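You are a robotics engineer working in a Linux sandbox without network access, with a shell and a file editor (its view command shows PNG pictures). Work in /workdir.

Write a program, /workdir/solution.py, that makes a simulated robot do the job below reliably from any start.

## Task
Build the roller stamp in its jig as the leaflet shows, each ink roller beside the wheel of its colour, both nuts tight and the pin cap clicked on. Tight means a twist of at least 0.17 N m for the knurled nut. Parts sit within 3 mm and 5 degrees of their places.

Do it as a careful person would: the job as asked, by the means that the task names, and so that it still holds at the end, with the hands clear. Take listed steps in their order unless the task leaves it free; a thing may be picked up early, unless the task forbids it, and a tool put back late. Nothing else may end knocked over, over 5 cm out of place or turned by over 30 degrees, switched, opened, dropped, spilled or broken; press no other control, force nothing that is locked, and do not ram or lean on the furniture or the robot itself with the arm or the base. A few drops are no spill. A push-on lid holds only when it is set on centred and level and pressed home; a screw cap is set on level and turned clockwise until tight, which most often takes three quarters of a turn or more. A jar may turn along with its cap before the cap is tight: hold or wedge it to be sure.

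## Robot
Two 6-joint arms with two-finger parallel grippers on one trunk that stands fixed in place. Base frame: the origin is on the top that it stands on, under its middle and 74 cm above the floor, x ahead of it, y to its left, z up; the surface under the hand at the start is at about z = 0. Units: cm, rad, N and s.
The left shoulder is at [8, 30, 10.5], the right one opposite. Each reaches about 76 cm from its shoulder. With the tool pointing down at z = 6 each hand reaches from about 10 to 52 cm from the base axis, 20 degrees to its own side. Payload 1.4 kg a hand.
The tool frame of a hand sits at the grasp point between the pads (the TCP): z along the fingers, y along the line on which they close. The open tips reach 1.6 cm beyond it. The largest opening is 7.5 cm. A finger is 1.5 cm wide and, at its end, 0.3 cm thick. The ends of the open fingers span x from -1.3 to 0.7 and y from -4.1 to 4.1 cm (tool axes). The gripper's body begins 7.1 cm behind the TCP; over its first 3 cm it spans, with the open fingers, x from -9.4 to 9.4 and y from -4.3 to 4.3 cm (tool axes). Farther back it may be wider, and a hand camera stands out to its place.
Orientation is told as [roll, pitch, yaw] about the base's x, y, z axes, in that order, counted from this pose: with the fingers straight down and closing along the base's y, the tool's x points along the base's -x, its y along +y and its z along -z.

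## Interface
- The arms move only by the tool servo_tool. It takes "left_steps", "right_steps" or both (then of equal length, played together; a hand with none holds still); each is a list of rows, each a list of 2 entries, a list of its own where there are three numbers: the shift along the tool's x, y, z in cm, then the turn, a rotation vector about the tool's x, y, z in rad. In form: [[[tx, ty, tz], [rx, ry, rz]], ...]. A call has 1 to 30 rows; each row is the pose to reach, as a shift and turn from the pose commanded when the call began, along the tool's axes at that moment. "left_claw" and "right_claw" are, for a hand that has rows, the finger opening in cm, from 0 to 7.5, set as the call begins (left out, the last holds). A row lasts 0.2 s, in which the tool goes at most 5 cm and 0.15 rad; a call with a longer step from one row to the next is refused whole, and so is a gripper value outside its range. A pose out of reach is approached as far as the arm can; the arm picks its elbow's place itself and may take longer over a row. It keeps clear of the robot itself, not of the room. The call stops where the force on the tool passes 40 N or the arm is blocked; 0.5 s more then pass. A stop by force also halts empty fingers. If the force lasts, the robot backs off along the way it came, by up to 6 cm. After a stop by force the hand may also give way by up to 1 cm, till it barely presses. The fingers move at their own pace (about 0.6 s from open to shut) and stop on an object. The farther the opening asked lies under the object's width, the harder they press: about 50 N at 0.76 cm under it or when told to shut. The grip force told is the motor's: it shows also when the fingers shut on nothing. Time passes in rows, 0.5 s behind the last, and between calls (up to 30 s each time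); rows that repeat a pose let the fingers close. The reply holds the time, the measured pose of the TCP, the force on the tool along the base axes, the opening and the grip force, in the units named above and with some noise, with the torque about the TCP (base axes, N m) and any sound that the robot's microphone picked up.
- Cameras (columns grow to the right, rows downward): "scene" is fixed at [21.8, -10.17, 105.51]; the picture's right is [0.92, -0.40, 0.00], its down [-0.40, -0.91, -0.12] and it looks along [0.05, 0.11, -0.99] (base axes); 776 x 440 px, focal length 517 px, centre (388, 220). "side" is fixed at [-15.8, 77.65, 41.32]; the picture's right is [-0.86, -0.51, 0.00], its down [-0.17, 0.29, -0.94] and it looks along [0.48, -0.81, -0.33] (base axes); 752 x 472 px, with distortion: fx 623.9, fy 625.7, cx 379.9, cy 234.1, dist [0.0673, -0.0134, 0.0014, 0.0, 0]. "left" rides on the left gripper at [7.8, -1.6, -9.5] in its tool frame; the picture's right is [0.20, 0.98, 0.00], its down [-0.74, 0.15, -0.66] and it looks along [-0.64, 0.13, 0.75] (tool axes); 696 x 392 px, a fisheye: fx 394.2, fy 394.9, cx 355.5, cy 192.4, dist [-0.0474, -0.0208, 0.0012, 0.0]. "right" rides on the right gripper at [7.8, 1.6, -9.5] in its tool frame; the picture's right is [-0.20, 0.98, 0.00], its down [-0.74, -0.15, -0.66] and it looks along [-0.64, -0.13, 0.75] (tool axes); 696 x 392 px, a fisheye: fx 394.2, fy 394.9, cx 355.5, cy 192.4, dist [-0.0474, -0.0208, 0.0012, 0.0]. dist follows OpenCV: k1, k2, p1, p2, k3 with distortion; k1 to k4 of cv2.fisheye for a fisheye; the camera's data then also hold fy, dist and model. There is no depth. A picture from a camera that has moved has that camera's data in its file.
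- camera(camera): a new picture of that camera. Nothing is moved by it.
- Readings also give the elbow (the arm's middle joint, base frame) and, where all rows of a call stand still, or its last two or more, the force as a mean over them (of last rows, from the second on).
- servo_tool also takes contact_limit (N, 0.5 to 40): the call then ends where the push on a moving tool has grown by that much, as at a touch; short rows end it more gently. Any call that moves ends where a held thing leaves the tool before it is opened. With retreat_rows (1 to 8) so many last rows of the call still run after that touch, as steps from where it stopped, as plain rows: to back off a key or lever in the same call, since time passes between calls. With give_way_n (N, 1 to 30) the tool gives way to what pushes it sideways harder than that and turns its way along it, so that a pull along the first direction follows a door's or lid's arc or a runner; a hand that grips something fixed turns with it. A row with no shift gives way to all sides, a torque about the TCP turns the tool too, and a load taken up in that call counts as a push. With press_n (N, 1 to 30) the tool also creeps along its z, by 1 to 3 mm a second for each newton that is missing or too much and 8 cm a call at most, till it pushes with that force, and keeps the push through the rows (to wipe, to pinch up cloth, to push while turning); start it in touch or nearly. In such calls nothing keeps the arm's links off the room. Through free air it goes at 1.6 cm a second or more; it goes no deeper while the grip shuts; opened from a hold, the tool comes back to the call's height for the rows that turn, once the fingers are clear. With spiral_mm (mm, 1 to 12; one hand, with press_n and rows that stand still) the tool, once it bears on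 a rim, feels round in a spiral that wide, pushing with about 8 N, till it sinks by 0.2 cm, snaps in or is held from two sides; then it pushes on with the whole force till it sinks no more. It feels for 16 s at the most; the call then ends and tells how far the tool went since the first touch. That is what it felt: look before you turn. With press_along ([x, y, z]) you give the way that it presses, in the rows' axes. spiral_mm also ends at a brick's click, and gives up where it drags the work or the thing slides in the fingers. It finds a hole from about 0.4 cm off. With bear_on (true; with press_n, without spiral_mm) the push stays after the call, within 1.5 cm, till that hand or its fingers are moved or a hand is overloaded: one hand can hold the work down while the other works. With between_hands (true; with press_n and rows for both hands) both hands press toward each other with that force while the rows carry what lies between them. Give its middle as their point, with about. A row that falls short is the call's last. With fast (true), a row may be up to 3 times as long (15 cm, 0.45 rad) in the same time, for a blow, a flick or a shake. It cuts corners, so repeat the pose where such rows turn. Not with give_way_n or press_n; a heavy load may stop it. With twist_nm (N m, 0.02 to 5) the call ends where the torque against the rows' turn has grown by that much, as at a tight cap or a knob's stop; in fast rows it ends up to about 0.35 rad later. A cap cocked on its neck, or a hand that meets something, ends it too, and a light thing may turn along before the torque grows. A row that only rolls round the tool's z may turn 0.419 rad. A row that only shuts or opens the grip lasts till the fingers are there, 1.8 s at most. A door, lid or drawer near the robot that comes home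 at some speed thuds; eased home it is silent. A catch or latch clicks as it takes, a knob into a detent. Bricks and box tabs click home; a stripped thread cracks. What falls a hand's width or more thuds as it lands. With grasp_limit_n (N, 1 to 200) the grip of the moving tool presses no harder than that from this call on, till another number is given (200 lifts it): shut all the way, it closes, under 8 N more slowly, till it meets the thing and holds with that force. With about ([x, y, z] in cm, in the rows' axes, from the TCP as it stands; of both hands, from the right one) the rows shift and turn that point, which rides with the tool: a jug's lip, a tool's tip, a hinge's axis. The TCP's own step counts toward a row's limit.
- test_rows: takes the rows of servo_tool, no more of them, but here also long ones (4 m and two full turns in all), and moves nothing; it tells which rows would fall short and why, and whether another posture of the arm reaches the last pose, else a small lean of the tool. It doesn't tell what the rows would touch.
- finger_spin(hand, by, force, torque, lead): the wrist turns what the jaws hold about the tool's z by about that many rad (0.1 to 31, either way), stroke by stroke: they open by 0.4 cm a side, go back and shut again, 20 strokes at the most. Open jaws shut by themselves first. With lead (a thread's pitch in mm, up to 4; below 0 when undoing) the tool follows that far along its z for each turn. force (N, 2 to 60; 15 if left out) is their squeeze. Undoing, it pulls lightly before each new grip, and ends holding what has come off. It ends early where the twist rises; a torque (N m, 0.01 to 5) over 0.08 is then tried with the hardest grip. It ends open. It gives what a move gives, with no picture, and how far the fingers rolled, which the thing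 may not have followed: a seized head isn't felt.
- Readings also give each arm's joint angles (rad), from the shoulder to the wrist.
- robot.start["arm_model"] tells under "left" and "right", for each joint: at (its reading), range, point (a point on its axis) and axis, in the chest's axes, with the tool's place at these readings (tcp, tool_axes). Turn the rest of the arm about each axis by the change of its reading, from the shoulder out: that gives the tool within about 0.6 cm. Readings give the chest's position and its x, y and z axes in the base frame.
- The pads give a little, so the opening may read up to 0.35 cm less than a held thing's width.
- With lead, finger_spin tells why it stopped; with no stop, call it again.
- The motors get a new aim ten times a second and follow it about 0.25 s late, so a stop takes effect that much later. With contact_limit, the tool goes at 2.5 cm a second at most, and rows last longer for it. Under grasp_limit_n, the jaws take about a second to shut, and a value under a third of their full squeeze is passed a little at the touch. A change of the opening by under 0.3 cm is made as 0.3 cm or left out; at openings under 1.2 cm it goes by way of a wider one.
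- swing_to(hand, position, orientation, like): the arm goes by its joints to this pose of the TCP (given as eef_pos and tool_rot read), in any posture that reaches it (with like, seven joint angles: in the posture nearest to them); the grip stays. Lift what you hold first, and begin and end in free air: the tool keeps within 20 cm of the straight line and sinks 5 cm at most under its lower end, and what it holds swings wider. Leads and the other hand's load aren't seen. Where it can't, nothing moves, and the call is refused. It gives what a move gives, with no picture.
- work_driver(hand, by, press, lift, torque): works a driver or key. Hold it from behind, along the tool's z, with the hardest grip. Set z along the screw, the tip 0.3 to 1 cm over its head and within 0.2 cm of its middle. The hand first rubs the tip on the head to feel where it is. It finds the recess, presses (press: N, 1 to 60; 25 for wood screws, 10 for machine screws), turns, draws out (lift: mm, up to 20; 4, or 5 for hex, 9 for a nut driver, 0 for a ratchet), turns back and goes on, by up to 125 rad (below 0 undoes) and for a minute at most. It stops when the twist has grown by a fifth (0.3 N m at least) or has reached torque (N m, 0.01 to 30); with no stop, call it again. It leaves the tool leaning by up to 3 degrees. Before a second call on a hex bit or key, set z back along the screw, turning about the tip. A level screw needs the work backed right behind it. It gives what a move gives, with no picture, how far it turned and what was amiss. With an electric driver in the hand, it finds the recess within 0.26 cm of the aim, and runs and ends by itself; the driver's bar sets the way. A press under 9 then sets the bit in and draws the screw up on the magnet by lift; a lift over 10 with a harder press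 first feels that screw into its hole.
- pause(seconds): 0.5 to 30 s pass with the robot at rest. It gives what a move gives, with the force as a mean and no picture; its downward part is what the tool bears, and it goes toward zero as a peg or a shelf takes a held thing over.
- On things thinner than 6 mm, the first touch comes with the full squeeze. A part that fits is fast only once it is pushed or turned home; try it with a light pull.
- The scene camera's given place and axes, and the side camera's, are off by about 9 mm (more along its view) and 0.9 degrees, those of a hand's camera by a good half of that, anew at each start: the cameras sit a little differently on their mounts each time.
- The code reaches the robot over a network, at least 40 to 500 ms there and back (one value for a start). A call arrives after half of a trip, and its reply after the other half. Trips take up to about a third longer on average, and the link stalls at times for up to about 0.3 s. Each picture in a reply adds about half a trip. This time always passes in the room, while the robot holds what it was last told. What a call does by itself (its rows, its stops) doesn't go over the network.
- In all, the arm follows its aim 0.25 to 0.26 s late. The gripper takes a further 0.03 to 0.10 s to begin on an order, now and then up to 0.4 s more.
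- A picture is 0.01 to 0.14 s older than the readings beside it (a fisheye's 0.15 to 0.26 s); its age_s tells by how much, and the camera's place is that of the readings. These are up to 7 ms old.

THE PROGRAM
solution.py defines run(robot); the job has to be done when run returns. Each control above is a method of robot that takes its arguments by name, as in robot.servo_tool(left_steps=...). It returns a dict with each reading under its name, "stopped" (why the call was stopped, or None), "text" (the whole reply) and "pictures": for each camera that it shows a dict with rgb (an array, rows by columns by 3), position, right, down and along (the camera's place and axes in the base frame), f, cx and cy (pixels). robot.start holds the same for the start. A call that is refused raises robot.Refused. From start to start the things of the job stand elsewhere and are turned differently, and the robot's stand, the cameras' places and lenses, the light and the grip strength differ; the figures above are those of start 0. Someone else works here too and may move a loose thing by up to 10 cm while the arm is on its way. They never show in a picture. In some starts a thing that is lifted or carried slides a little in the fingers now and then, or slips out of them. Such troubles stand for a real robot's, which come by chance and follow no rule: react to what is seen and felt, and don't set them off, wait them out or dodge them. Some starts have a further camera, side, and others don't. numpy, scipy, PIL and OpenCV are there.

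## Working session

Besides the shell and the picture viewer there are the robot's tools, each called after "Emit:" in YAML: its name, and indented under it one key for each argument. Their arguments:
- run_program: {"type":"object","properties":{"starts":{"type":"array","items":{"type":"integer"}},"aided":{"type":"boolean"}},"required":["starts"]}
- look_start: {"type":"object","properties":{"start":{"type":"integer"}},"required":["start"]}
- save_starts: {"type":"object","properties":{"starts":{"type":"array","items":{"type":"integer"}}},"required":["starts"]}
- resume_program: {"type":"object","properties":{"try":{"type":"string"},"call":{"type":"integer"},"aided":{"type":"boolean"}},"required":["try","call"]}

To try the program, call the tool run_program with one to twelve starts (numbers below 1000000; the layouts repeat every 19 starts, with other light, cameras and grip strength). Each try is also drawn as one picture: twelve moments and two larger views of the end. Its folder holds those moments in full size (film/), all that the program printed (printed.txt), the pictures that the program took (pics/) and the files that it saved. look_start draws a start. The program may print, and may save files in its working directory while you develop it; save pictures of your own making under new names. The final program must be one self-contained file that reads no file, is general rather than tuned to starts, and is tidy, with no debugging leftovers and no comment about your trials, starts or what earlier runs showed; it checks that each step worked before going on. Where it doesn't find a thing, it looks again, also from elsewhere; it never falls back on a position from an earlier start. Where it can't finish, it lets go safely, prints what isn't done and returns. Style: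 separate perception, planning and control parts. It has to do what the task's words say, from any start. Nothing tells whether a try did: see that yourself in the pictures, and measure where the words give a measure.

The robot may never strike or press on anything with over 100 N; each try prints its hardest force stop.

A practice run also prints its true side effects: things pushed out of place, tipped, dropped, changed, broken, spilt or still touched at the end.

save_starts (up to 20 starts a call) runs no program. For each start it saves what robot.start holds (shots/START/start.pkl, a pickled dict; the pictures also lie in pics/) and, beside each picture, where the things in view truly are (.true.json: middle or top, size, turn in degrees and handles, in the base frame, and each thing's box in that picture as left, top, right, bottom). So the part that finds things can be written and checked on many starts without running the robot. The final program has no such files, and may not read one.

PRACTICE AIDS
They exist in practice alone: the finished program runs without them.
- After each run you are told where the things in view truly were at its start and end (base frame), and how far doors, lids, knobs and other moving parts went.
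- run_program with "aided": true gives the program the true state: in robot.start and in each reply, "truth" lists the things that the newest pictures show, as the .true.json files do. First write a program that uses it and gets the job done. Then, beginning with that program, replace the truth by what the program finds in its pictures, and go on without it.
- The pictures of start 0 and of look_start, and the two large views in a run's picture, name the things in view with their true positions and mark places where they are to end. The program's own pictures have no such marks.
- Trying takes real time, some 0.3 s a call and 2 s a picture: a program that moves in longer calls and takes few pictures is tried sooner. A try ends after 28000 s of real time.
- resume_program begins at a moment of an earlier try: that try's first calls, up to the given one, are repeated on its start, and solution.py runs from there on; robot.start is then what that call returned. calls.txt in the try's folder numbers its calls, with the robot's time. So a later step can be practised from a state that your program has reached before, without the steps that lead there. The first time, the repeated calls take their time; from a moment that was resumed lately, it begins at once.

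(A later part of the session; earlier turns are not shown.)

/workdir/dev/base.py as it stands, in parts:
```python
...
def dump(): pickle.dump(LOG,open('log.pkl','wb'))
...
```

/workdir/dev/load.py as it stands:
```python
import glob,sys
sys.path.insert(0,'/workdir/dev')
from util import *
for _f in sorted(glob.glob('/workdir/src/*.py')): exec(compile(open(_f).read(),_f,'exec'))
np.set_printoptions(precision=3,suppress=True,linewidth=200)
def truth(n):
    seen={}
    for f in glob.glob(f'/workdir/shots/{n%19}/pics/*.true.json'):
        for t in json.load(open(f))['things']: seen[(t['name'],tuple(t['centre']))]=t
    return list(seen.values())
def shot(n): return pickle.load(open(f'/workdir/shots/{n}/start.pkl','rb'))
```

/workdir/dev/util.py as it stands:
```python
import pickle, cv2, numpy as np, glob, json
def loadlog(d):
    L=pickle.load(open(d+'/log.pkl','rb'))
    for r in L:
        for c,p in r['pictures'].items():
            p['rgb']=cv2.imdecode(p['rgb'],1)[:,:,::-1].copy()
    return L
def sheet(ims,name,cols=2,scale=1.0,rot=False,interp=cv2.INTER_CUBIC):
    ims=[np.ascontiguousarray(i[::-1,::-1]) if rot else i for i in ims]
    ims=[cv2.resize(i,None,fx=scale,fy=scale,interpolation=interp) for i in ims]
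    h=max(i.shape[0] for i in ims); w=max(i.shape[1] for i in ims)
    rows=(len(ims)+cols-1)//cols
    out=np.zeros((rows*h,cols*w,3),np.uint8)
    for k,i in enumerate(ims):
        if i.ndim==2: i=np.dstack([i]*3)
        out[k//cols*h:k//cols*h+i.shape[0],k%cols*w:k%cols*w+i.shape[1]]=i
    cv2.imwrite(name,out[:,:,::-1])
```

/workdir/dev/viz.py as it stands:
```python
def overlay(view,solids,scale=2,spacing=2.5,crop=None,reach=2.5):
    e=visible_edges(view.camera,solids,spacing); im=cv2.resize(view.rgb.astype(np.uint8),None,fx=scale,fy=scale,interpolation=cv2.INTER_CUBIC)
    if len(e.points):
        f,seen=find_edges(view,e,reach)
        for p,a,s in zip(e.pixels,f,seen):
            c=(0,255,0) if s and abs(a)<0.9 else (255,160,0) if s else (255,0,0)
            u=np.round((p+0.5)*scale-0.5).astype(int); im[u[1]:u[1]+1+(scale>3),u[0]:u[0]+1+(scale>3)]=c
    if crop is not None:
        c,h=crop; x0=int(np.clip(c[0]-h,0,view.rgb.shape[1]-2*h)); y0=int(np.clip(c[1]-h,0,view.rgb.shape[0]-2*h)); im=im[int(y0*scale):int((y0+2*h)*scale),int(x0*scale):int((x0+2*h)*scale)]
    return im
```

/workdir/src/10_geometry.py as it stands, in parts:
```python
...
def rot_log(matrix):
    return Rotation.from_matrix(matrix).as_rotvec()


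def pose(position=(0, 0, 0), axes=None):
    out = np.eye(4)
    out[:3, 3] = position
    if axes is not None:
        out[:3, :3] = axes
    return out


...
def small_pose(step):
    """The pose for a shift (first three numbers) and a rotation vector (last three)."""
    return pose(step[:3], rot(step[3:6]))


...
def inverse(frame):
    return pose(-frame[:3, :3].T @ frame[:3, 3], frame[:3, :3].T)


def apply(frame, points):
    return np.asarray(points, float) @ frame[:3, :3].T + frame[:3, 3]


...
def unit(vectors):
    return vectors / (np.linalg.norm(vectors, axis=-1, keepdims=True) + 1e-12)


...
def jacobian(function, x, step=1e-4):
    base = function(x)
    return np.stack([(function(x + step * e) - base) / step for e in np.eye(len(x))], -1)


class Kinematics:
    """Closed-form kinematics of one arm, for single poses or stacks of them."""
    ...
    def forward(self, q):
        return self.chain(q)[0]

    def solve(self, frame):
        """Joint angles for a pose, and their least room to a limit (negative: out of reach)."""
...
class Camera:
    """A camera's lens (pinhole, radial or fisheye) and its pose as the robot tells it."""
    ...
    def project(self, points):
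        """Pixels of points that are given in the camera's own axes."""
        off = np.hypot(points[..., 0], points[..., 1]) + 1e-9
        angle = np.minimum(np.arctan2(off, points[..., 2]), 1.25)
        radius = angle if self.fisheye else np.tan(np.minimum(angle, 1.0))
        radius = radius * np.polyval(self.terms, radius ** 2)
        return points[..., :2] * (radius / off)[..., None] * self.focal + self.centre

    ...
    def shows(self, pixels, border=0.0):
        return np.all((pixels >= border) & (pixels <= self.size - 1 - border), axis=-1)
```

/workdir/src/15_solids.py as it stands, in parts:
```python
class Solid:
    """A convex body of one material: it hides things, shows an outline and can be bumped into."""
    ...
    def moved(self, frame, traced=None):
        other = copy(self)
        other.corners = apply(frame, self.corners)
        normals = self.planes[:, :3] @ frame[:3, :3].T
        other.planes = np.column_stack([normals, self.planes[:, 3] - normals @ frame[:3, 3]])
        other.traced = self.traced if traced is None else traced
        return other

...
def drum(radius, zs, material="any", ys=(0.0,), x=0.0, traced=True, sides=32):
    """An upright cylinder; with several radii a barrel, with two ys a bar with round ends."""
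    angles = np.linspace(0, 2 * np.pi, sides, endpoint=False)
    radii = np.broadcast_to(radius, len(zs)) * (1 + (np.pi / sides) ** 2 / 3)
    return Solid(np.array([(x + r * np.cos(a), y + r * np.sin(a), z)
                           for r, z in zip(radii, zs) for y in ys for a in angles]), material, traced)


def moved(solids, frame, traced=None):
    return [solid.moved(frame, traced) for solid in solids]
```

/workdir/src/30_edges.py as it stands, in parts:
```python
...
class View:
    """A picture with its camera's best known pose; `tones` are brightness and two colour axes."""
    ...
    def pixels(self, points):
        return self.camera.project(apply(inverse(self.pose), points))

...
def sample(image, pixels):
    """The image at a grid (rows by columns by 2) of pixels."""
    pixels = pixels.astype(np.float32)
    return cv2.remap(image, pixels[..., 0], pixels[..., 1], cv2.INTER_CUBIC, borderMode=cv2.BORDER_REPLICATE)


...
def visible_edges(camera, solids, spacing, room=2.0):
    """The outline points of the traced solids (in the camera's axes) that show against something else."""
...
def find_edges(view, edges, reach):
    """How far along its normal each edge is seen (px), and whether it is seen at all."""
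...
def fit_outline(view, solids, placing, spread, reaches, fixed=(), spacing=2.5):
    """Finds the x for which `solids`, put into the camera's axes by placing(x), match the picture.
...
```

View /tmp/a.png

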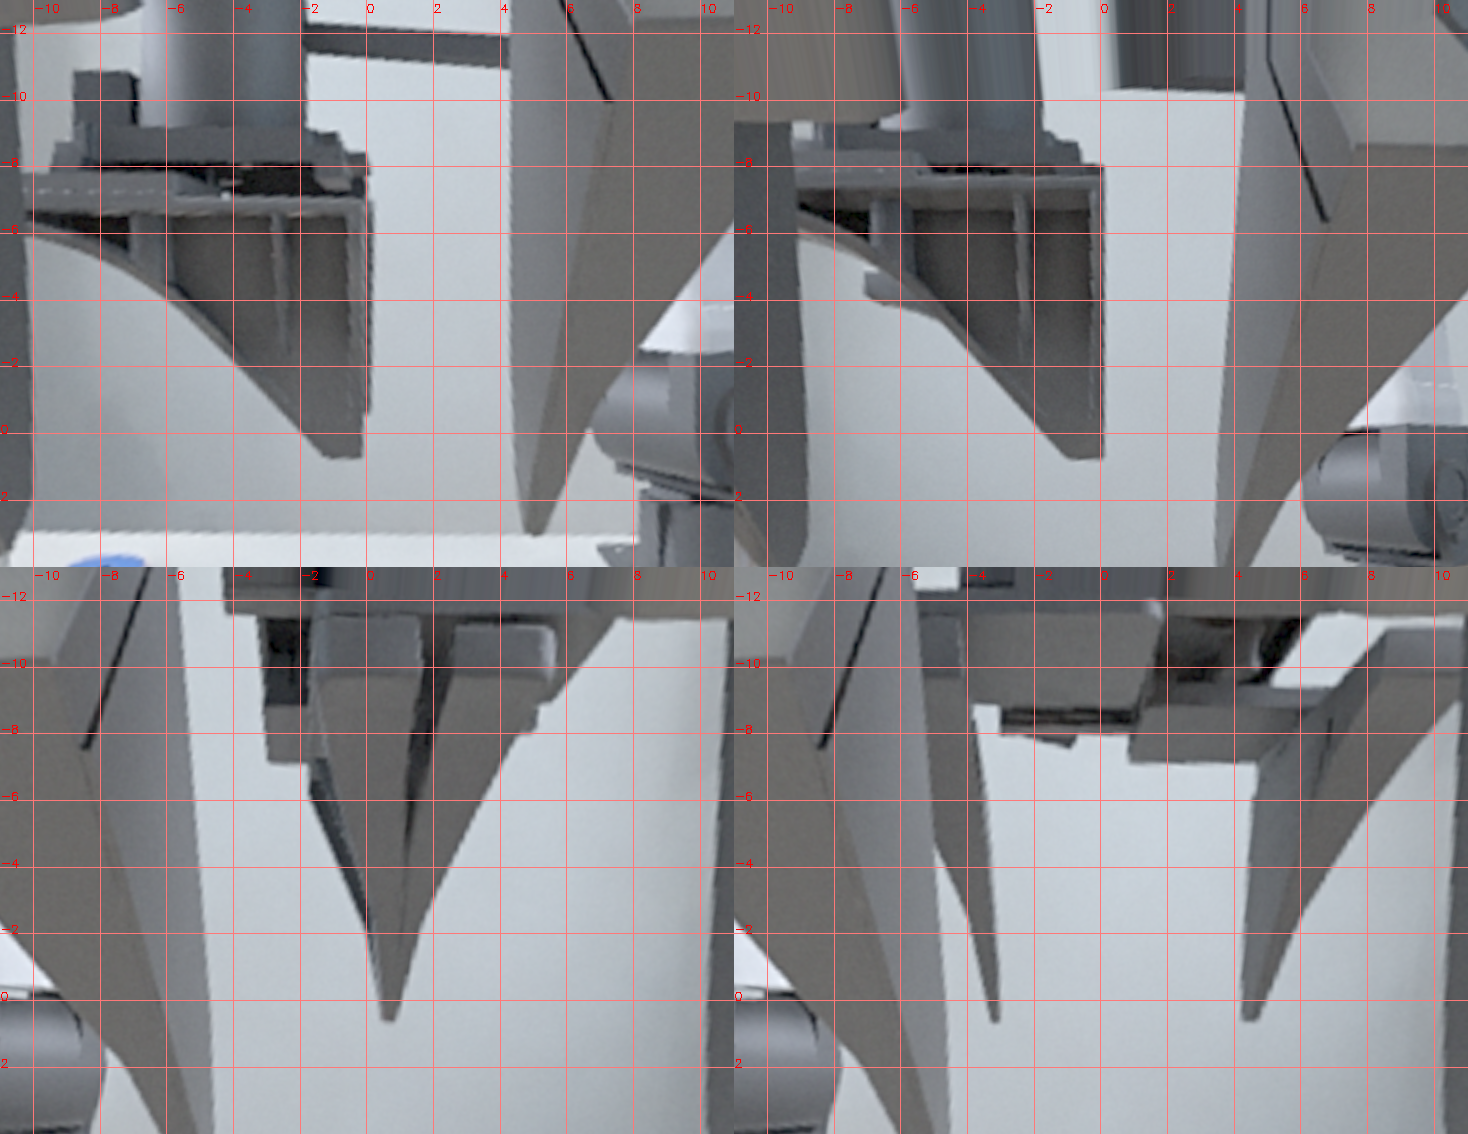

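```bash
cd /workdir && cat > dev/geofit.py <<'E'
def geofit(model,g0,gsig,items,ngroup,place,psig,reaches,x=None,spacing=3.0):
    """items: (view, group, arg); model(g,arg)->solids; place(view,arg,s)->T (to camera axes)."""
    n=len(g0); m=len(psig); x0=np.r_[g0,np.zeros(m*ngroup)]; x=x0.copy() if x is None else x
    pr=1/np.r_[gsig,np.tile(psig,ngroup)]
    for reach in reaches:
        rows=[];res=[];own=[];cache={};grp=[]
        for v,r,arg in items:
            key=repr(arg)
            if key not in cache: cache[key]=(model(x[:n],arg),[[s.corners for s in model(x[:n]+0.01*e,arg)] for e in np.eye(n)])
            S0,Sd=cache[key]; s=x[n+m*r:n+m*r+m]
            T=place(v,arg,s); e=visible_edges(v.camera,moved(S0,T)+getattr(v,'fixed',[]),spacing)
            if len(e.points)<5: continue
            f,seen=find_edges(v,e,reach)
            if hasattr(v,'mask'): u=np.round(e.pixels).astype(int); seen&=v.mask[u[:,1],u[:,0]]==0
            pts=apply(inverse(T),e.points); J=np.zeros((len(pts),len(x)))
            ms=lambda T,p:np.sum((v.camera.project(apply(T,p))-e.pixels)*e.normals,1)
            J[:,n+m*r:n+m*r+m]=jacobian(lambda a:ms(place(v,arg,a),pts),s)
            D=np.zeros((n,len(pts),3))
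            for o in set(e.owner):
                k=e.owner==o; c0=S0[o].corners; E=S0[o].edges; a=c0[E[:,0]]; b=c0[E[:,1]]
                t=np.clip(np.einsum('nej,ej->ne',pts[k][:,None]-a,b-a)/((b-a)**2).sum(1),0,1); d=np.linalg.norm(a+t[...,None]*(b-a)-pts[k][:,None],axis=2); j=d.argmin(1); t=t[np.arange(len(j)),j][:,None]
                for gi in range(n):
                    dc=Sd[gi][o]-c0; D[gi,k]=dc[E[j,0]]*(1-t)+dc[E[j,1]]*t
            for gi in range(n): J[:,gi]=ms(T,pts+D[gi])/0.01
            rows.append(J[seen]);res.append(f[seen]);own.append(e.owner[seen]);grp.append(np.full(seen.sum(),r))
        J=np.vstack(rows); f=np.concatenate(res); own=np.concatenate(own); d=np.zeros(len(x))
        for sc in np.geomspace(reach,max(.35,reach/5),8):
            w=1/(1+((f-J@d)/sc)**2)**2; H=J.T@(J*w[:,None])+np.diag(pr**2); d=np.linalg.solve(H,J.T@(w*f)-pr**2*(x-x0))
        x=x+d; r=f-J@d; print(reach,len(f),np.median(np.abs(r)).round(3),np.mean(np.abs(r)<0.9).round(3))
    print('per solid',[(int(o),int((own==o).sum()),float(np.median(r[own==o]).round(2)),float(np.median(np.abs(r[own==o])).round(2))) for o in sorted(set(own))])
    return x,np.sqrt(np.diag(np.linalg.inv(H)))
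E
cat > dev/geo_finger.py <<'E'
exec(open('/workdir/dev/load.py').read()); exec(open('/workdir/dev/viz.py').read()); exec(open('/workdir/dev/geofit.py').read())
g0=np.array([[1.6,0.55,-0.55,0,0.22],[-0.7,0.55,-2.8,0.05,0.77],[-4.5,0.5,-6.7,0.35,2.6],[-5.8,0.5,-9.0,0.45,2.6]])
def fingers(g,w):
    g=g.reshape(-1,5); S=[]
    for s in (-1,1):
        for a,b in zip(g,g[1:]):
            S.append(Solid(np.array([(x,s*(w/2+y),z) for z,f,k,i,o in (a,b) for x,y in ((f,i),(f,o),(k,i),(k,o-0.1))]),'finger'))
    return S+[box((-9.4,0.9),(-7,7),(-9,-5.6),traced=False)]
def nominal(st,side):
    T=pose(st[side+'_eef_pos'],Rotation.from_euler('xyz',st[side+'_tool_rot']).as_matrix()@TOOL_DOWN); return inverse(T)@Camera(st['pictures'][side]).told
Ms={s:np.mean([np.r_[(m:=nominal(shot(n),s))[:3,3],rot_log(m[:3,:3])] for n in range(19)],0) for s in ('left','right')}; print(Ms)
items=[]
L=loadlog('runs/006_start15'); P=[(r,c,p) for r in L[1:] for c,p in r['pictures'].items()]
for k,w in enumerate([7.5,6.01,4.49,3,1.49]):
    for j,s in enumerate(('left','right')):
        v=View(P[k+6*j][2]); v.M=small_pose(Ms[s]); items.append((v,30+j,w))
for n in range(19):
    for j,s in enumerate(('left','right')):
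        v=View(shot(n)['pictures'][s]); v.M=small_pose(Ms[s]); items.append((v,2*n+j,7.5))
place=lambda v,w,s:inverse(small_pose(s)@v.M)
# coarse start: shift that best matches the dark mask
x=np.r_[g0.ravel(),np.zeros(38*6)]
S=fingers(g0.ravel(),7.5)
for v,r,w in items[10:]:
    f=fit_outline(v,S,lambda s:place(v,w,s),np.diag([.4,.4,.4,.012,.012,.012])**2,(25,12,6,3)); x[20+6*r:26+6*r]=f.x; print(r,f.x,round(f.support,2),f.count)
gs=np.full((4,5),0.5); gs[0,3]=0.02
x,sd=geofit(fingers,g0.ravel(),gs.ravel(),items,38,place,[.3,.3,.3,.01,.01,.01],(8,5,3,2,2),x=x)
print(x[:20].reshape(4,5),sd[:20].reshape(4,5)); m=x[20:].reshape(-1,6); print(m.mean(0),m.std(0))
pickle.dump(x,open('/tmp/finger.pkl','wb'))
sheet([overlay(v,moved(fingers(x[:20],w),place(v,w,m[r])),2)[200:,150:1250] for v,r,w in [items[k] for k in (0,7,12,21)]],'/tmp/a.png',2,0.75)
E
time python3 dev/geo_finger.py
```

```text
{'left': array([ 7.775, -1.608, -9.486, -0.599, -0.488,  1.304]), 'right': array([ 7.777,  1.62 , -9.518, -0.515, -0.632,  1.69 ])}
0 [-0.163 -0.224  0.574  0.001 -0.05   0.032] 0.58 354
1 [-0.731 -0.194  1.017  0.022 -0.039  0.036] 0.61 378
2 [-0.118  0.213  0.39   0.003 -0.054  0.024] 0.64 349
3 [-0.806 -0.312  0.267  0.014 -0.047  0.018] 0.63 350
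4 [-1.292 -0.015  1.186  0.006 -0.04   0.026] 0.58 394
5 [-0.207  0.218  0.705  0.02  -0.049  0.038] 0.64 360
6 [ 0.167  0.024 -0.808 -0.047 -0.058 -0.002] 0.34 329
7 [-0.791  0.181  0.887  0.028 -0.037  0.026] 0.65 370
8 [-0.703 -0.509  0.668 -0.013 -0.046 -0.006] 0.55 361
9 [-0.472 -0.714  1.297  0.016 -0.041  0.043] 0.66 385
10 [ 0.353  0.388 -0.019  0.004 -0.044  0.031] 0.68 325
11 [ 0.217  0.31  -0.756  0.012 -0.047 -0.008] 0.63 302
12 [ 0.657  0.675 -0.926  0.037 -0.023 -0.022] 0.29 265
13 [ 0.09  -0.254  0.077  0.026 -0.04   0.03 ] 0.65 330
14 [-0.978  0.005  0.399  0.003 -0.042  0.019] 0.62 354
15 [-0.821  0.444  0.957  0.024 -0.04   0.033] 0.58 371
16 [ 0.56  -0.055 -0.104 -0.009 -0.047 -0.001] 0.58 323
17 [-0.198 -0.291  0.26   0.015 -0.044  0.028] 0.66 342
18 [-0.552  0.075  0.47  -0.026 -0.052 -0.03 ] 0.65 356
19 [-0.119 -0.3    0.093  0.016 -0.049  0.026] 0.69 335
20 [-0.001 -0.188  0.341 -0.029 -0.054 -0.031] 0.61 346
21 [ 0.296 -0.04   0.177  0.03  -0.049  0.038] 0.69 335
22 [ 0.201  0.103 -0.205 -0.025 -0.045 -0.005] 0.56 325
23 [-0.104  0.099 -0.008  0.031 -0.049  0.023] 0.61 332
24 [ 0.04  -0.002  0.261 -0.023 -0.047 -0.024] 0.64 340
25 [-1.269 -0.215  0.728  0.003 -0.049 -0.021] 0.55 371
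26 [ 0.882  0.054 -0.268 -0.028 -0.055 -0.032] 0.69 316
27 [-0.192  0.696  0.058  0.03  -0.04   0.024] 0.67 332
28 [-0.066 -0.151 -0.77  -0.004 -0.059  0.002] 0.56 307
29 [-0.352 -0.103 -0.169  0.007 -0.049 -0.007] 0.6 329
30 [ 0.153 -0.178 -0.355 -0.021 -0.058 -0.025] 0.68 320
31 [ 0.368  0.328  0.258 -0.031 -0.026 -0.01 ] 0.53 330
32 [-0.437 -0.06   1.06  -0.032 -0.05  -0.035] 0.67 377
33 [ 0.558  0.034 -0.047  0.019 -0.053  0.036] 0.67 326
34 [-0.425  0.19   0.913 -0.024 -0.046 -0.038] 0.62 372
35 [-0.245 -0.478  0.52   0.017 -0.045  0.034] 0.63 354
36 [ 0.229 -0.011  0.727 -0.029 -0.044 -0.045] 0.67 356
37 [-0.048  0.274  0.485  0.011 -0.047  0.02 ] 0.56 345
8 12743 0.213 0.909
5 12417 0.167 0.951
3 12208 0.148 0.962
2 12207 0.139 0.967
2 12242 0.141 0.968
per solid [(0, 2931, -0.0, 0.18), (1, 2853, -0.02, 0.12), (2, 252, -0.03, 0.27), (3, 2943, 0.05, 0.19), (4, 3004, -0.0, 0.1), (5, 259, 0.02, 0.45)]
[[ 1.502  0.724 -0.474 -0.005  0.28 ]
 [-1.163  0.722 -2.85   0.083  0.754]
 [-4.86   0.706 -6.134  0.327  2.311]
 [-5.143  0.185 -9.     0.312  2.882]] [[0.05  0.048 0.049 0.005 0.006]
 [0.049 0.048 0.05  0.003 0.005]
 [0.051 0.049 0.066 0.008 0.012]
 [0.051 0.055 0.5   0.017 0.022]]
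[-0.008 -0.     0.003 -0.002 -0.001 -0.001] [0.476 0.338 0.521 0.005 0.005 0.005]
real	0m8.589s
user	0m8.427s
sys	0m0.665s
```

View /tmp/a.png

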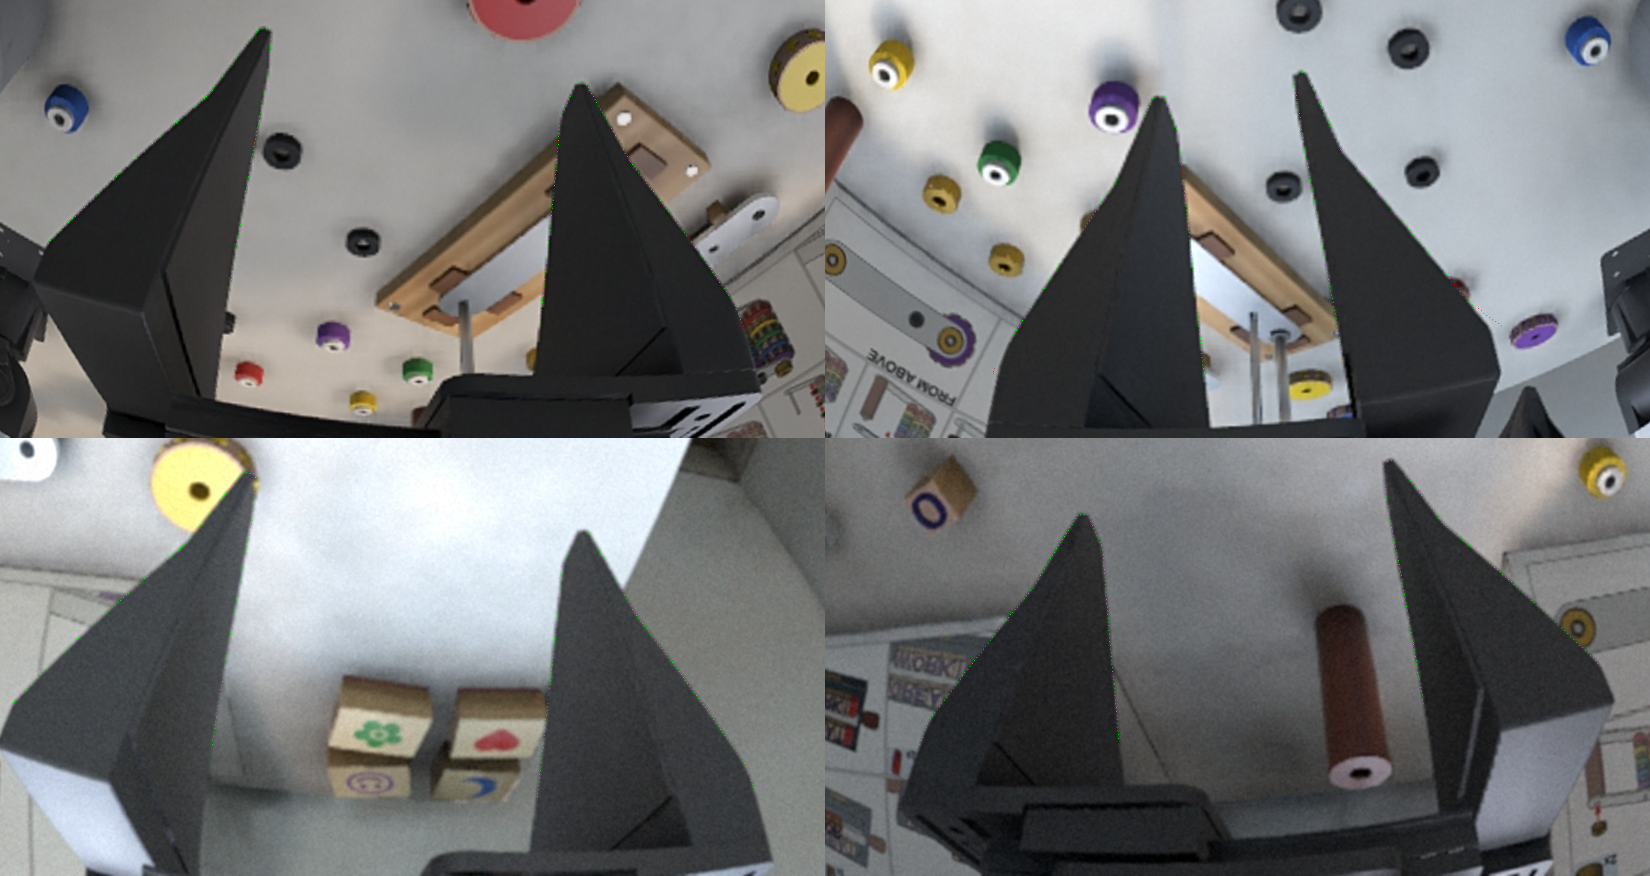

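```bash
cd /workdir && cat > dev/views5.py <<'E'
poses=pickle.load(open('/workdir/dev/sfm_poses.pkl','rb')); V=[]; LL=[]
for r,run in enumerate(('runs/005_start4','runs/005_start15')):
    L=loadlog('/workdir/'+run); S=pickle.load(open('/workdir/'+run+'/sfm.pkl','rb')); vs=[]
    for k,i in enumerate(S['idx']):
        v=View(L[i]['pictures']['left']); v.pose=poses[r][k]; v.i=i; vs.append(v)
    m=cv2.dilate((cv2.GaussianBlur(np.percentile([v.rgb.mean(-1) for v in vs],60,axis=0),(0,0),1)<85).astype(np.uint8),np.ones((9,9)))
    for v in vs: v.mask=m
    V.append(vs); LL.append(L)
E
cat > /tmp/t.py <<'E'
exec(open('/workdir/dev/load.py').read()); exec(open('/workdir/dev/views5.py').read())
ims=[]
for y in (6.2,2.6,-6.2):
    c=[]
    for vs in V:
        for v in vs:
            p=np.array([0,y,12.]); u=v.pixels(p)
            if v.camera.shows(u,25) and not v.mask[int(u[1]),int(u[0])]: c.append((np.linalg.norm(v.pose[:3,3]-p),v))
    c.sort(key=lambda a:a[0])
    for d,v in c[:14:2]:
        ray=unit(np.array([0,y,12.])-v.pose[:3,3]); side=unit(np.cross(ray,UP))
        a,z=np.meshgrid(np.arange(-1.2,1.2,0.012),np.arange(13.6,9.6,-0.012))
        im=np.clip(sample(v.rgb,v.pixels(np.array([0,y,0])+a[...,None]*side+z[...,None]*UP)),0,255).astype(np.uint8)
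        for t in np.arange(10,13.5,0.5): u=int((13.6-t)/0.012); cv2.line(im,(0,u),(40,u),(255,0,0),1); cv2.putText(im,str(t),(0,u-2),0,0.4,(255,0,0))
        cv2.line(im,(100,0),(100,60),(255,0,0),1); cv2.putText(im,'%.1f %.0f'%(d,np.degrees(np.arcsin(-ray[2]))),(110,14),0,0.45,(255,0,0))
        ims.append(im)
    while len(ims)%7: ims.append(0*ims[0])
sheet(ims,'/tmp/a.png',7)
E
python3 /tmp/t.py
```

```text
(no output)
```

View /tmp/a.png

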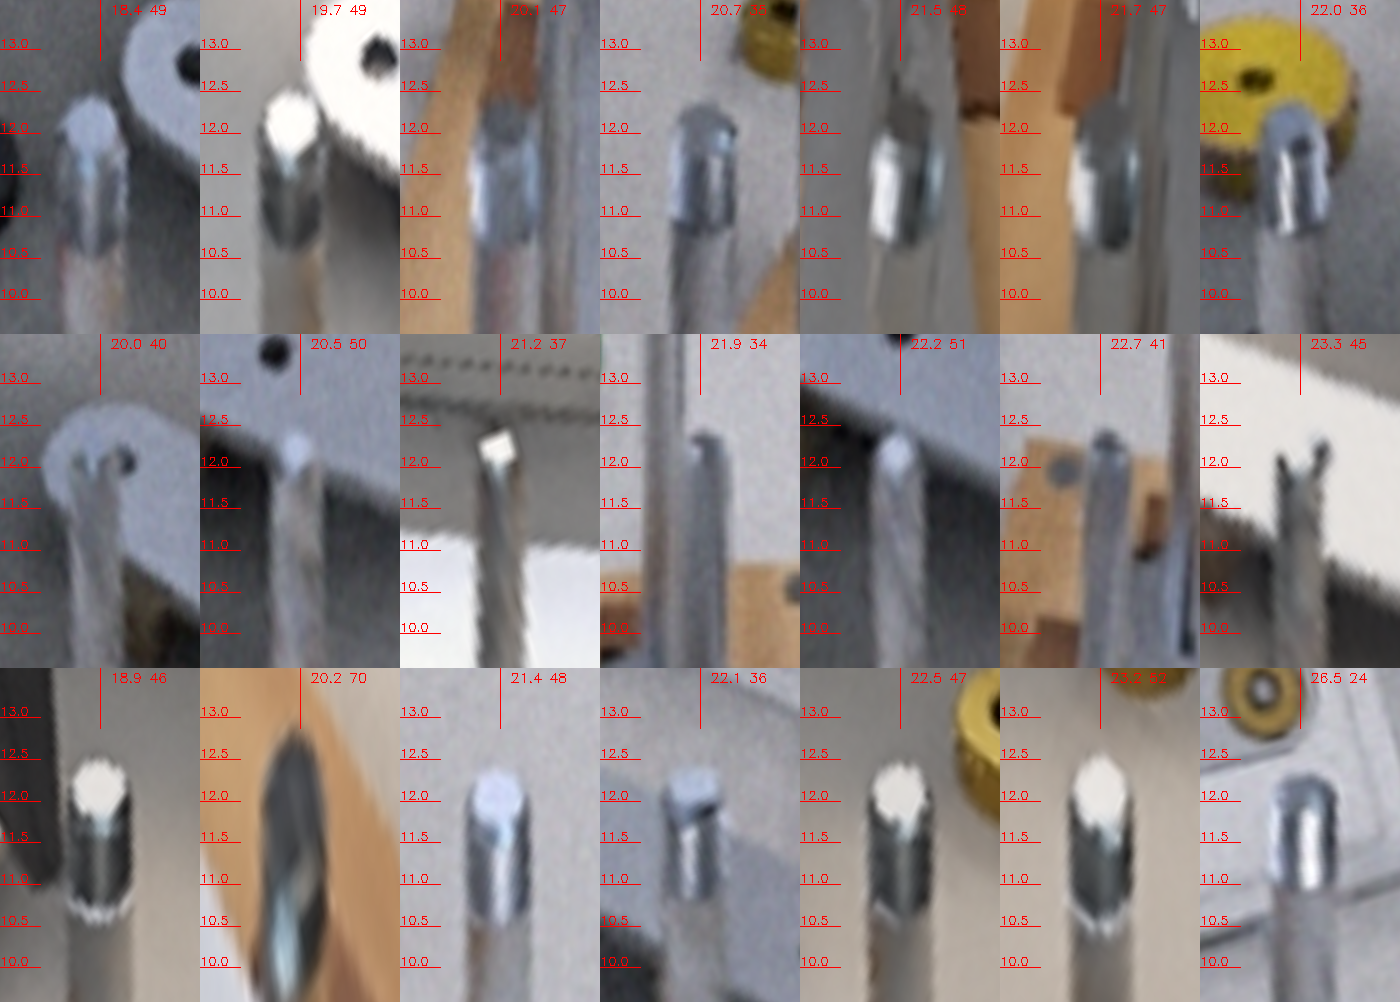

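```bash
cd /workdir && cat > dev/geo_rods.py <<'E'
exec(open('/workdir/dev/load.py').read()); exec(open('/workdir/dev/viz.py').read()); exec(open('/workdir/dev/geofit.py').read()); exec(open('/workdir/dev/views5.py').read())
def jig(g,a):
    bx,by,bz,sx,sy,sr,sz,k0,k1,ky0,ky1,e0,e1,ex,kz,pz,pw,ph=3.926,10.376,1.164,2.989,9.534,.324,1.273,1.613,2.767,3.787,6.139,7.774,9.022,1.174,1.544,1.634,1.561,6.2
    S=[drum([r,r,r-0.08],(pz,t-0.08,t),'steel',(y,),x,sides=16) for x,y,r,t in g[:12].reshape(3,4)]
    S+=[box((-bx,bx),(-by,by),(0,bz),'wood'),drum(g[12],(bz,g[13]),'plate',g[14:16],g[16])]
    for a,b in product((-1,1),(-1,1)):
        S+=[drum(sr,(bz,sz),'steel',(b*sy,),a*sx,sides=16),box((a*k0,a*k1),(b*ky0,b*ky1),(bz,kz),'stop')]
    for b in (-1,1): S+=[box((-ex,ex),(b*e0,b*e1),(bz,kz),'stop')]
    return S
MATERIALS['plate']=((0.1,-0.03,-0.06),0.5)
g0=np.r_[0,6.2,.4,12.1,0,2.6,.3,12.2,0,-6.2,.4,12.1,1.6,1.6,-6.2,6.2,0]
for vs in V:
    items=[(v,k,0) for k,v in enumerate(vs)]
    x,sd=geofit(jig,g0,np.full(len(g0),0.3),items,len(vs),lambda v,a,s:inverse(v.pose@small_pose(s)),[.02,.02,.02,.001,.001,.001],(3,2,2,1.5),spacing=3.5)
    print(x[:12].reshape(3,4),x[12:17],sd[:17])
E
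time python3 dev/geo_rods.py
cat > /tmp/t.py <<'E'
exec(open('/workdir/dev/load.py').read())
L=loadlog('runs/006_start15'); P=[(r,c,p) for r in L[1:] for c,p in r['pictures'].items()]
sheet([P[k][2]['rgb'] for k in (21,24,27,30,33,31)],'/tmp/b.png',2)
E
python3 /tmp/t.py
```

```text
3 20346 0.254 0.87
2 19892 0.247 0.895
2 19834 0.248 0.895
1.5 19414 0.242 0.915
per solid [(0, 2488, -0.01, 0.36), (1, 2176, -0.02, 0.33), (2, 1878, -0.02, 0.28), (3, 5851, 0.0, 0.19), (4, 2453, -0.05, 0.25), (5, 153, -0.05, 0.29), (6, 621, -0.05, 0.21), (7, 282, 0.01, 0.32), (8, 830, 0.03, 0.19), (9, 163, -0.03, 0.26), (10, 390, -0.02, 0.24), (11, 288, 0.06, 0.27), (12, 519, 0.0, 0.19), (13, 413, -0.01, 0.22), (14, 909, 0.03, 0.24)]
[[-0.052  6.221  0.386 12.165]
 [-0.051  2.568  0.287 12.259]
 [-0.058 -6.183  0.378 12.211]] [ 1.499  1.607 -6.267  6.261  0.084] [0.004 0.005 0.002 0.012 0.005 0.005 0.003 0.016 0.005 0.006 0.003 0.021 0.005 0.01  0.016 0.015 0.005]
3 19308 0.246 0.888
2 19023 0.24 0.902
2 19010 0.24 0.904
1.5 18587 0.235 0.922
per solid [(0, 2302, -0.01, 0.33), (1, 2016, -0.04, 0.3), (2, 1803, -0.0, 0.28), (3, 5690, -0.03, 0.18), (4, 2362, -0.06, 0.3), (5, 134, -0.08, 0.27), (6, 600, -0.02, 0.2), (7, 268, -0.02, 0.27), (8, 803, 0.05, 0.18), (9, 136, -0.14, 0.29), (10, 396, -0.0, 0.2), (11, 274, 0.02, 0.28), (12, 520, -0.02, 0.17), (13, 407, 0.0, 0.23), (14, 876, 0.02, 0.19)]
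[[-0.052  6.221  0.384 12.167]
 [-0.053  2.566  0.278 12.265]
 [-0.054 -6.192  0.371 12.193]] [ 1.502  1.599 -6.283  6.25   0.089] [0.004 0.005 0.003 0.013 0.005 0.005 0.003 0.02  0.005 0.006 0.003 0.019 0.005 0.011 0.017 0.018 0.005]
real	0m16.172s
user	0m18.733s
sys	0m1.459s
```

View /tmp/b.png

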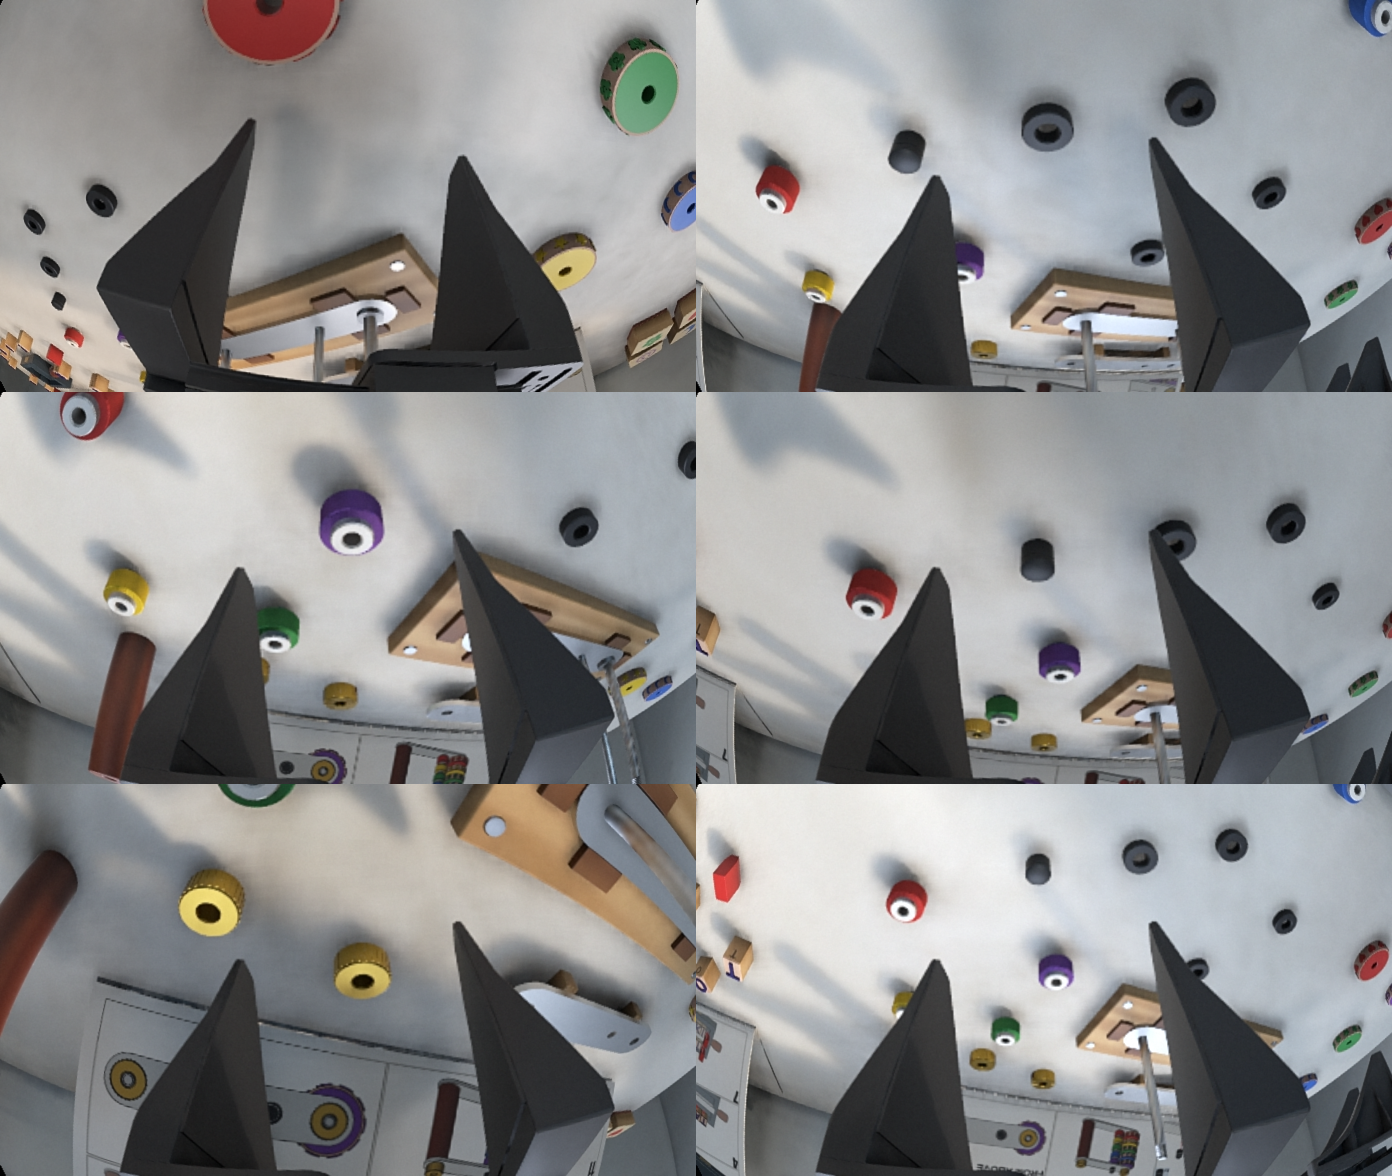

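```bash
cd /workdir && cat > /tmp/t.py <<'E'
exec(open('/workdir/dev/load.py').read())
for run in ('runs/005_start4','runs/005_start15'):
    L=pickle.load(open(run+'/log.pkl','rb')); K=Kinematics(L[0],'left'); D=[];T=[];Q=[]
    for r in L:
        if r['tag']=='move' and r.get('side')=='left':
            qc,_=K.solve(pose(*r['cmd'])); q=np.array(r['left_joint angles'])[K.JOINTS]
            F=K.forward(q); J=jacobian(lambda a:np.r_[K.forward(a)[:3,3]/100,rot_log(K.forward(a)[:3,:3]@F[:3,:3].T)],q)
            D.append(qc-q); T.append(J.T@np.r_[r['left_force'],r['left_torque']]); Q.append(q)
    D=np.array(D);T=np.array(T); print(len(D))
    for j in range(6):
        A=np.c_[D[:,j],np.ones(len(D))]; x=np.linalg.lstsq(A,T[:,j],rcond=None)[0]; print(j,x,(T[:,j]-A@x).std().round(3),T[:,j].std().round(3))
print(L[5].keys()); print(L[5]['text'])
print(K.limits,K.links,K.tool)
E
python3 /tmp/t.py; cat dev/e2.py dev/fitk.py
```

```text
137
0 [-25.88    0.046] 0.208 0.277
1 [4.68 0.1 ] 0.477 0.482
2 [-67.087   0.034] 0.456 1.18
3 [6.613 0.069] 0.717 0.725
4 [ 3.143 -0.008] 0.179 0.184
5 [-5.56  -0.001] 0.108 0.143
137
0 [-26.234   0.019] 0.233 0.306
1 [5.799 0.142] 0.453 0.462
2 [-67.281   0.013] 0.564 1.222
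3 [9.76  0.065] 0.76 0.776
4 [3.032 0.011] 0.194 0.199
5 [-6.014 -0.019] 0.112 0.15
dict_keys(['stopped', 'text', 'clock', 'left_eef_pos', 'left_tool_rot', 'left_force', 'left_torque', 'left_width', 'left_grip_force', 'left_joint angles', 'left_elbow', 'right_eef_pos', 'right_tool_rot', 'right_force', 'right_torque', 'right_width', 'right_grip_force', 'right_joint angles', 'right_elbow', "left joints allow a turn about the tool's z of", 'chest position', 'chest axes', 'pictures', 'tag', 'cmd', 'qc', 'side'])
clock: 6.8
left_eef_pos: [30.68, 21.64, 18.03]
left_tool_rot: [-0.012, -0.312, -0.295]
left_force: [-1.8, -0.4, -1.3]
left_torque: [0.02, -0.07, 0.01]
left_width: 7.5
left_grip_force: 0.1
left_joint angles: [0.319, -0.143, 0.0, 1.728, 1.243, 1.567, 0.023]
left_elbow: [4.29, 30.48, 36.6]
right_eef_pos: [39.92, -29.28, 12.26]
right_tool_rot: [0.017, 0.009, -0.009]
right_force: [-0.1, 0.3, -0.4]
right_torque: [0.01, 0.01, -0.03]
right_width: 7.5
right_grip_force: 0.0
right_joint angles: [0.01, 0.445, 0.0, 1.29, 1.415, 1.553, 0.019]
right_elbow: [19.39, -29.92, 34.29]
left joints allow a turn about the tool's z of: [2.094, -2.094]
chest position: [-0.0, -0.01, 10.51]
chest axes: [[1.0, 0.0, 0.0], [0.0, 1.0, 0.0], [0.0, 0.0, 1.0]]
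[[-2.583  3.019]
 [-1.536  2.059]
 [ 0.035  3.054]
 [-1.536  1.536]
 [ 0.035  3.107]
 [-2.059  2.059]] [[ 2.    -0.    10.5  ]
 [-0.004  0.    26.408]
 [24.503  0.     5.999]
 [-0.002  0.    -7.398]] [ 4.395  0.    16.637]
def goq(A,K,q,n=None,hold=1,claw=None):
    q0=K.ik(A.p,A.R,getattr(A,'q',None))[0]
    n=n or int(max(1,np.ceil(np.abs(q-q0).max()/0.06)))
    rows=[]
    for i in range(1,n+1):
        p,R=K.fk(q0+(q-q0)*i/n); rows.append([(A.R.T@(p-A.p)).tolist(),Rot.from_matrix(A.R.T@R).as_rotvec().tolist()])
    rows+=[rows[-1]]*hold
    if len(rows)>30:
        goq(A,K,(q+q0)/2,hold=0); return goq(A,K,q,hold=hold,claw=claw)
    a={A.side+'_steps':rows}
    if claw is not None: a[A.side+'_claw']=claw
    A.p,A.R,A.q=p,R,q
    A.last=rec('move',A.r.servo_tool(**a),cmd=(p,R),qc=q,side=A.side); return A.last
def run(robot):
    rng=np.random.default_rng(1)
    L=Arm(robot,'left'); K=Kin(robot.start,'left'); Rr=Arm(robot,'right'); KR=Kin(robot.start,'right')
    rec('start',robot.start)
    r=L.swing([30,22,18],[0,-0.3,-0.3])
    q=K.ik(L.p,L.R)[0]; L.q=q
    goq(L,K,q)
    for amp in (0.04,0.02,0.01):
        for k in range(14):
            goq(L,K,q+rng.uniform(-amp,amp,6),hold=1+2*(k%2))
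    goq(L,K,q-0.04)
    for k in list(range(-8,9))+list(range(7,-9,-1)):
        goq(L,K,q+0.004*k)
    n=0
    while n<45:
        tgt=np.array([rng.uniform(30,42),rng.uniform(0,14),rng.uniform(0,6)])
        yaw=rng.uniform(-2.2,0.9); pitch=rng.uniform(-0.5,0.3); roll=rng.uniform(-0.4,0.4)
        R=rpy2R([roll,pitch,yaw]); al=R@np.array([-0.64,0.13,0.75])
        z=rng.uniform(16,20); p=tgt-al*(z-tgt[2])/-al[2]
        q,e,m=K.ik(p,R)
        if e>0.01 or m<0.05 or p[0]<14 or p[0]>44 or p[1]<-10: continue
        q0=L.q
        if min(K.fk(q0+(q-q0)*t)[0][2] for t in np.linspace(0,1,10))<15.5: continue
        r=goq(L,K,q); L.pic(); n+=1
        if r['stopped']: print(r['text']); break
    dump()
from gauge import *
from scipy.optimize import least_squares
CAMP=np.array([7.8,-1.6,-9.5]); CAMR=Rot.from_rotvec([-0.5993,-0.4881,1.3057]).as_matrix()
def grav(K,q):
    p,R,P,A=K.chain(q)
    coms=[(1,(P[1]+P[2])/2,1.4),(2,(P[2]+P[3])/2,1.0),(3,(P[3]+P[4])/2,0.45),(4,(P[4]+P[5])/2,0.35),(5,p+R@[0.6,0,-9],0.75)]
    return np.array([sum(A[j]@np.cross(c-P[j],[0,0,-9.81*m])/100 for k,c,m in coms if k>=j) for j in range(6)])
def data(run):
    L=loadlog(run); S=pickle.load(open(run+'/sfm.pkl','rb')); K=Kin(L[0],'left')
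    Q=[];E=[]
    for k,i in enumerate(S['idx']):
        Rt=S['R0'][k]@CAMR.T; pt=S['p0'][k]-Rt@CAMP
        q=K.ik(pt,Rt,np.array(L[i-1]['left_joint angles'])[IDX])[0]; Q.append(q); E.append(L[i-1]['qc']-q)
    return K,S,np.array(Q),np.array(E),np.array([grav(K,q) for q in Q])
if __name__=='__main__':
  for run in ('runs/005_start15','runs/005_start4'):
    K,S,Q,E,G=data(run)
    print('G',G.mean(0),G.std(0))
    def res(x,mode):
        out=[]; Rg=Rot.from_rotvec(x[12:15]).as_matrix()
        for k,q in enumerate(Q):
            dq=x[:6].copy()
            if mode>=1: dq+=x[19:25]*G[k]
            if mode>=2: dq+=x[25:31]*np.sign(E[k])
            if mode>=3: dq+=x[31:37]*np.tanh(G[k]/0.05)
            if mode>=4: dq+=x[37:43]*(q-Q.mean(0))
            p,R=K.fk(q+dq); pc=p+R@(CAMP+x[6:9]); Rc=R@Rot.from_rotvec(x[9:12]).as_matrix()@CAMR
            c=np.array([30,15,1]); pw=(1+x[18])*Rg@(S['posw'][k]-c)+c+x[15:18]
            out.append(np.r_[pw-pc,15*Rot.from_matrix(Rg@S['Rw'][k]@Rc.T).as_rotvec()])
        return np.r_[np.ravel(out),x[:6]*1,x[6:9]*0.1,x[9:12]*4,x[12:15]*20,x[15:18]*1,x[18]*30,x[19:]*0.5]
    for mode in range(5):
        f=least_squares(res,np.zeros(43),args=(mode,)); x=f.x; r=f.fun[:6*len(Q)].reshape(-1,6)
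        print('mode',mode,'rms',r.std(0)*[1,1,1,3.82,3.82,3.82]); print(' off',x[:6],'mount',x[6:12],'gauge',x[12:19]); print(' ',x[19:].reshape(-1,6)[:mode])
```

```bash
cd /workdir/dev && time python3 fitk.py 2>&1 | head -60
```

```text
Traceback (most recent call last):
  File "/workdir/dev/fitk.py", line 17, in <module>
    K,S,Q,E,G=data(run)
              ~~~~^^^^^
  File "/workdir/dev/fitk.py", line 9, in data
    L=loadlog(run); S=pickle.load(open(run+'/sfm.pkl','rb')); K=Kin(L[0],'left')
  File "/workdir/dev/util.py", line 3, in loadlog
    L=pickle.load(open(d+'/log.pkl','rb'))
                  ~~~~^^^^^^^^^^^^^^^^^^^
FileNotFoundError: [Errno 2] No such file or directory: 'runs/005_start15/log.pkl'
real	0m0.740s
user	0m0.710s
sys	0m0.092s
```

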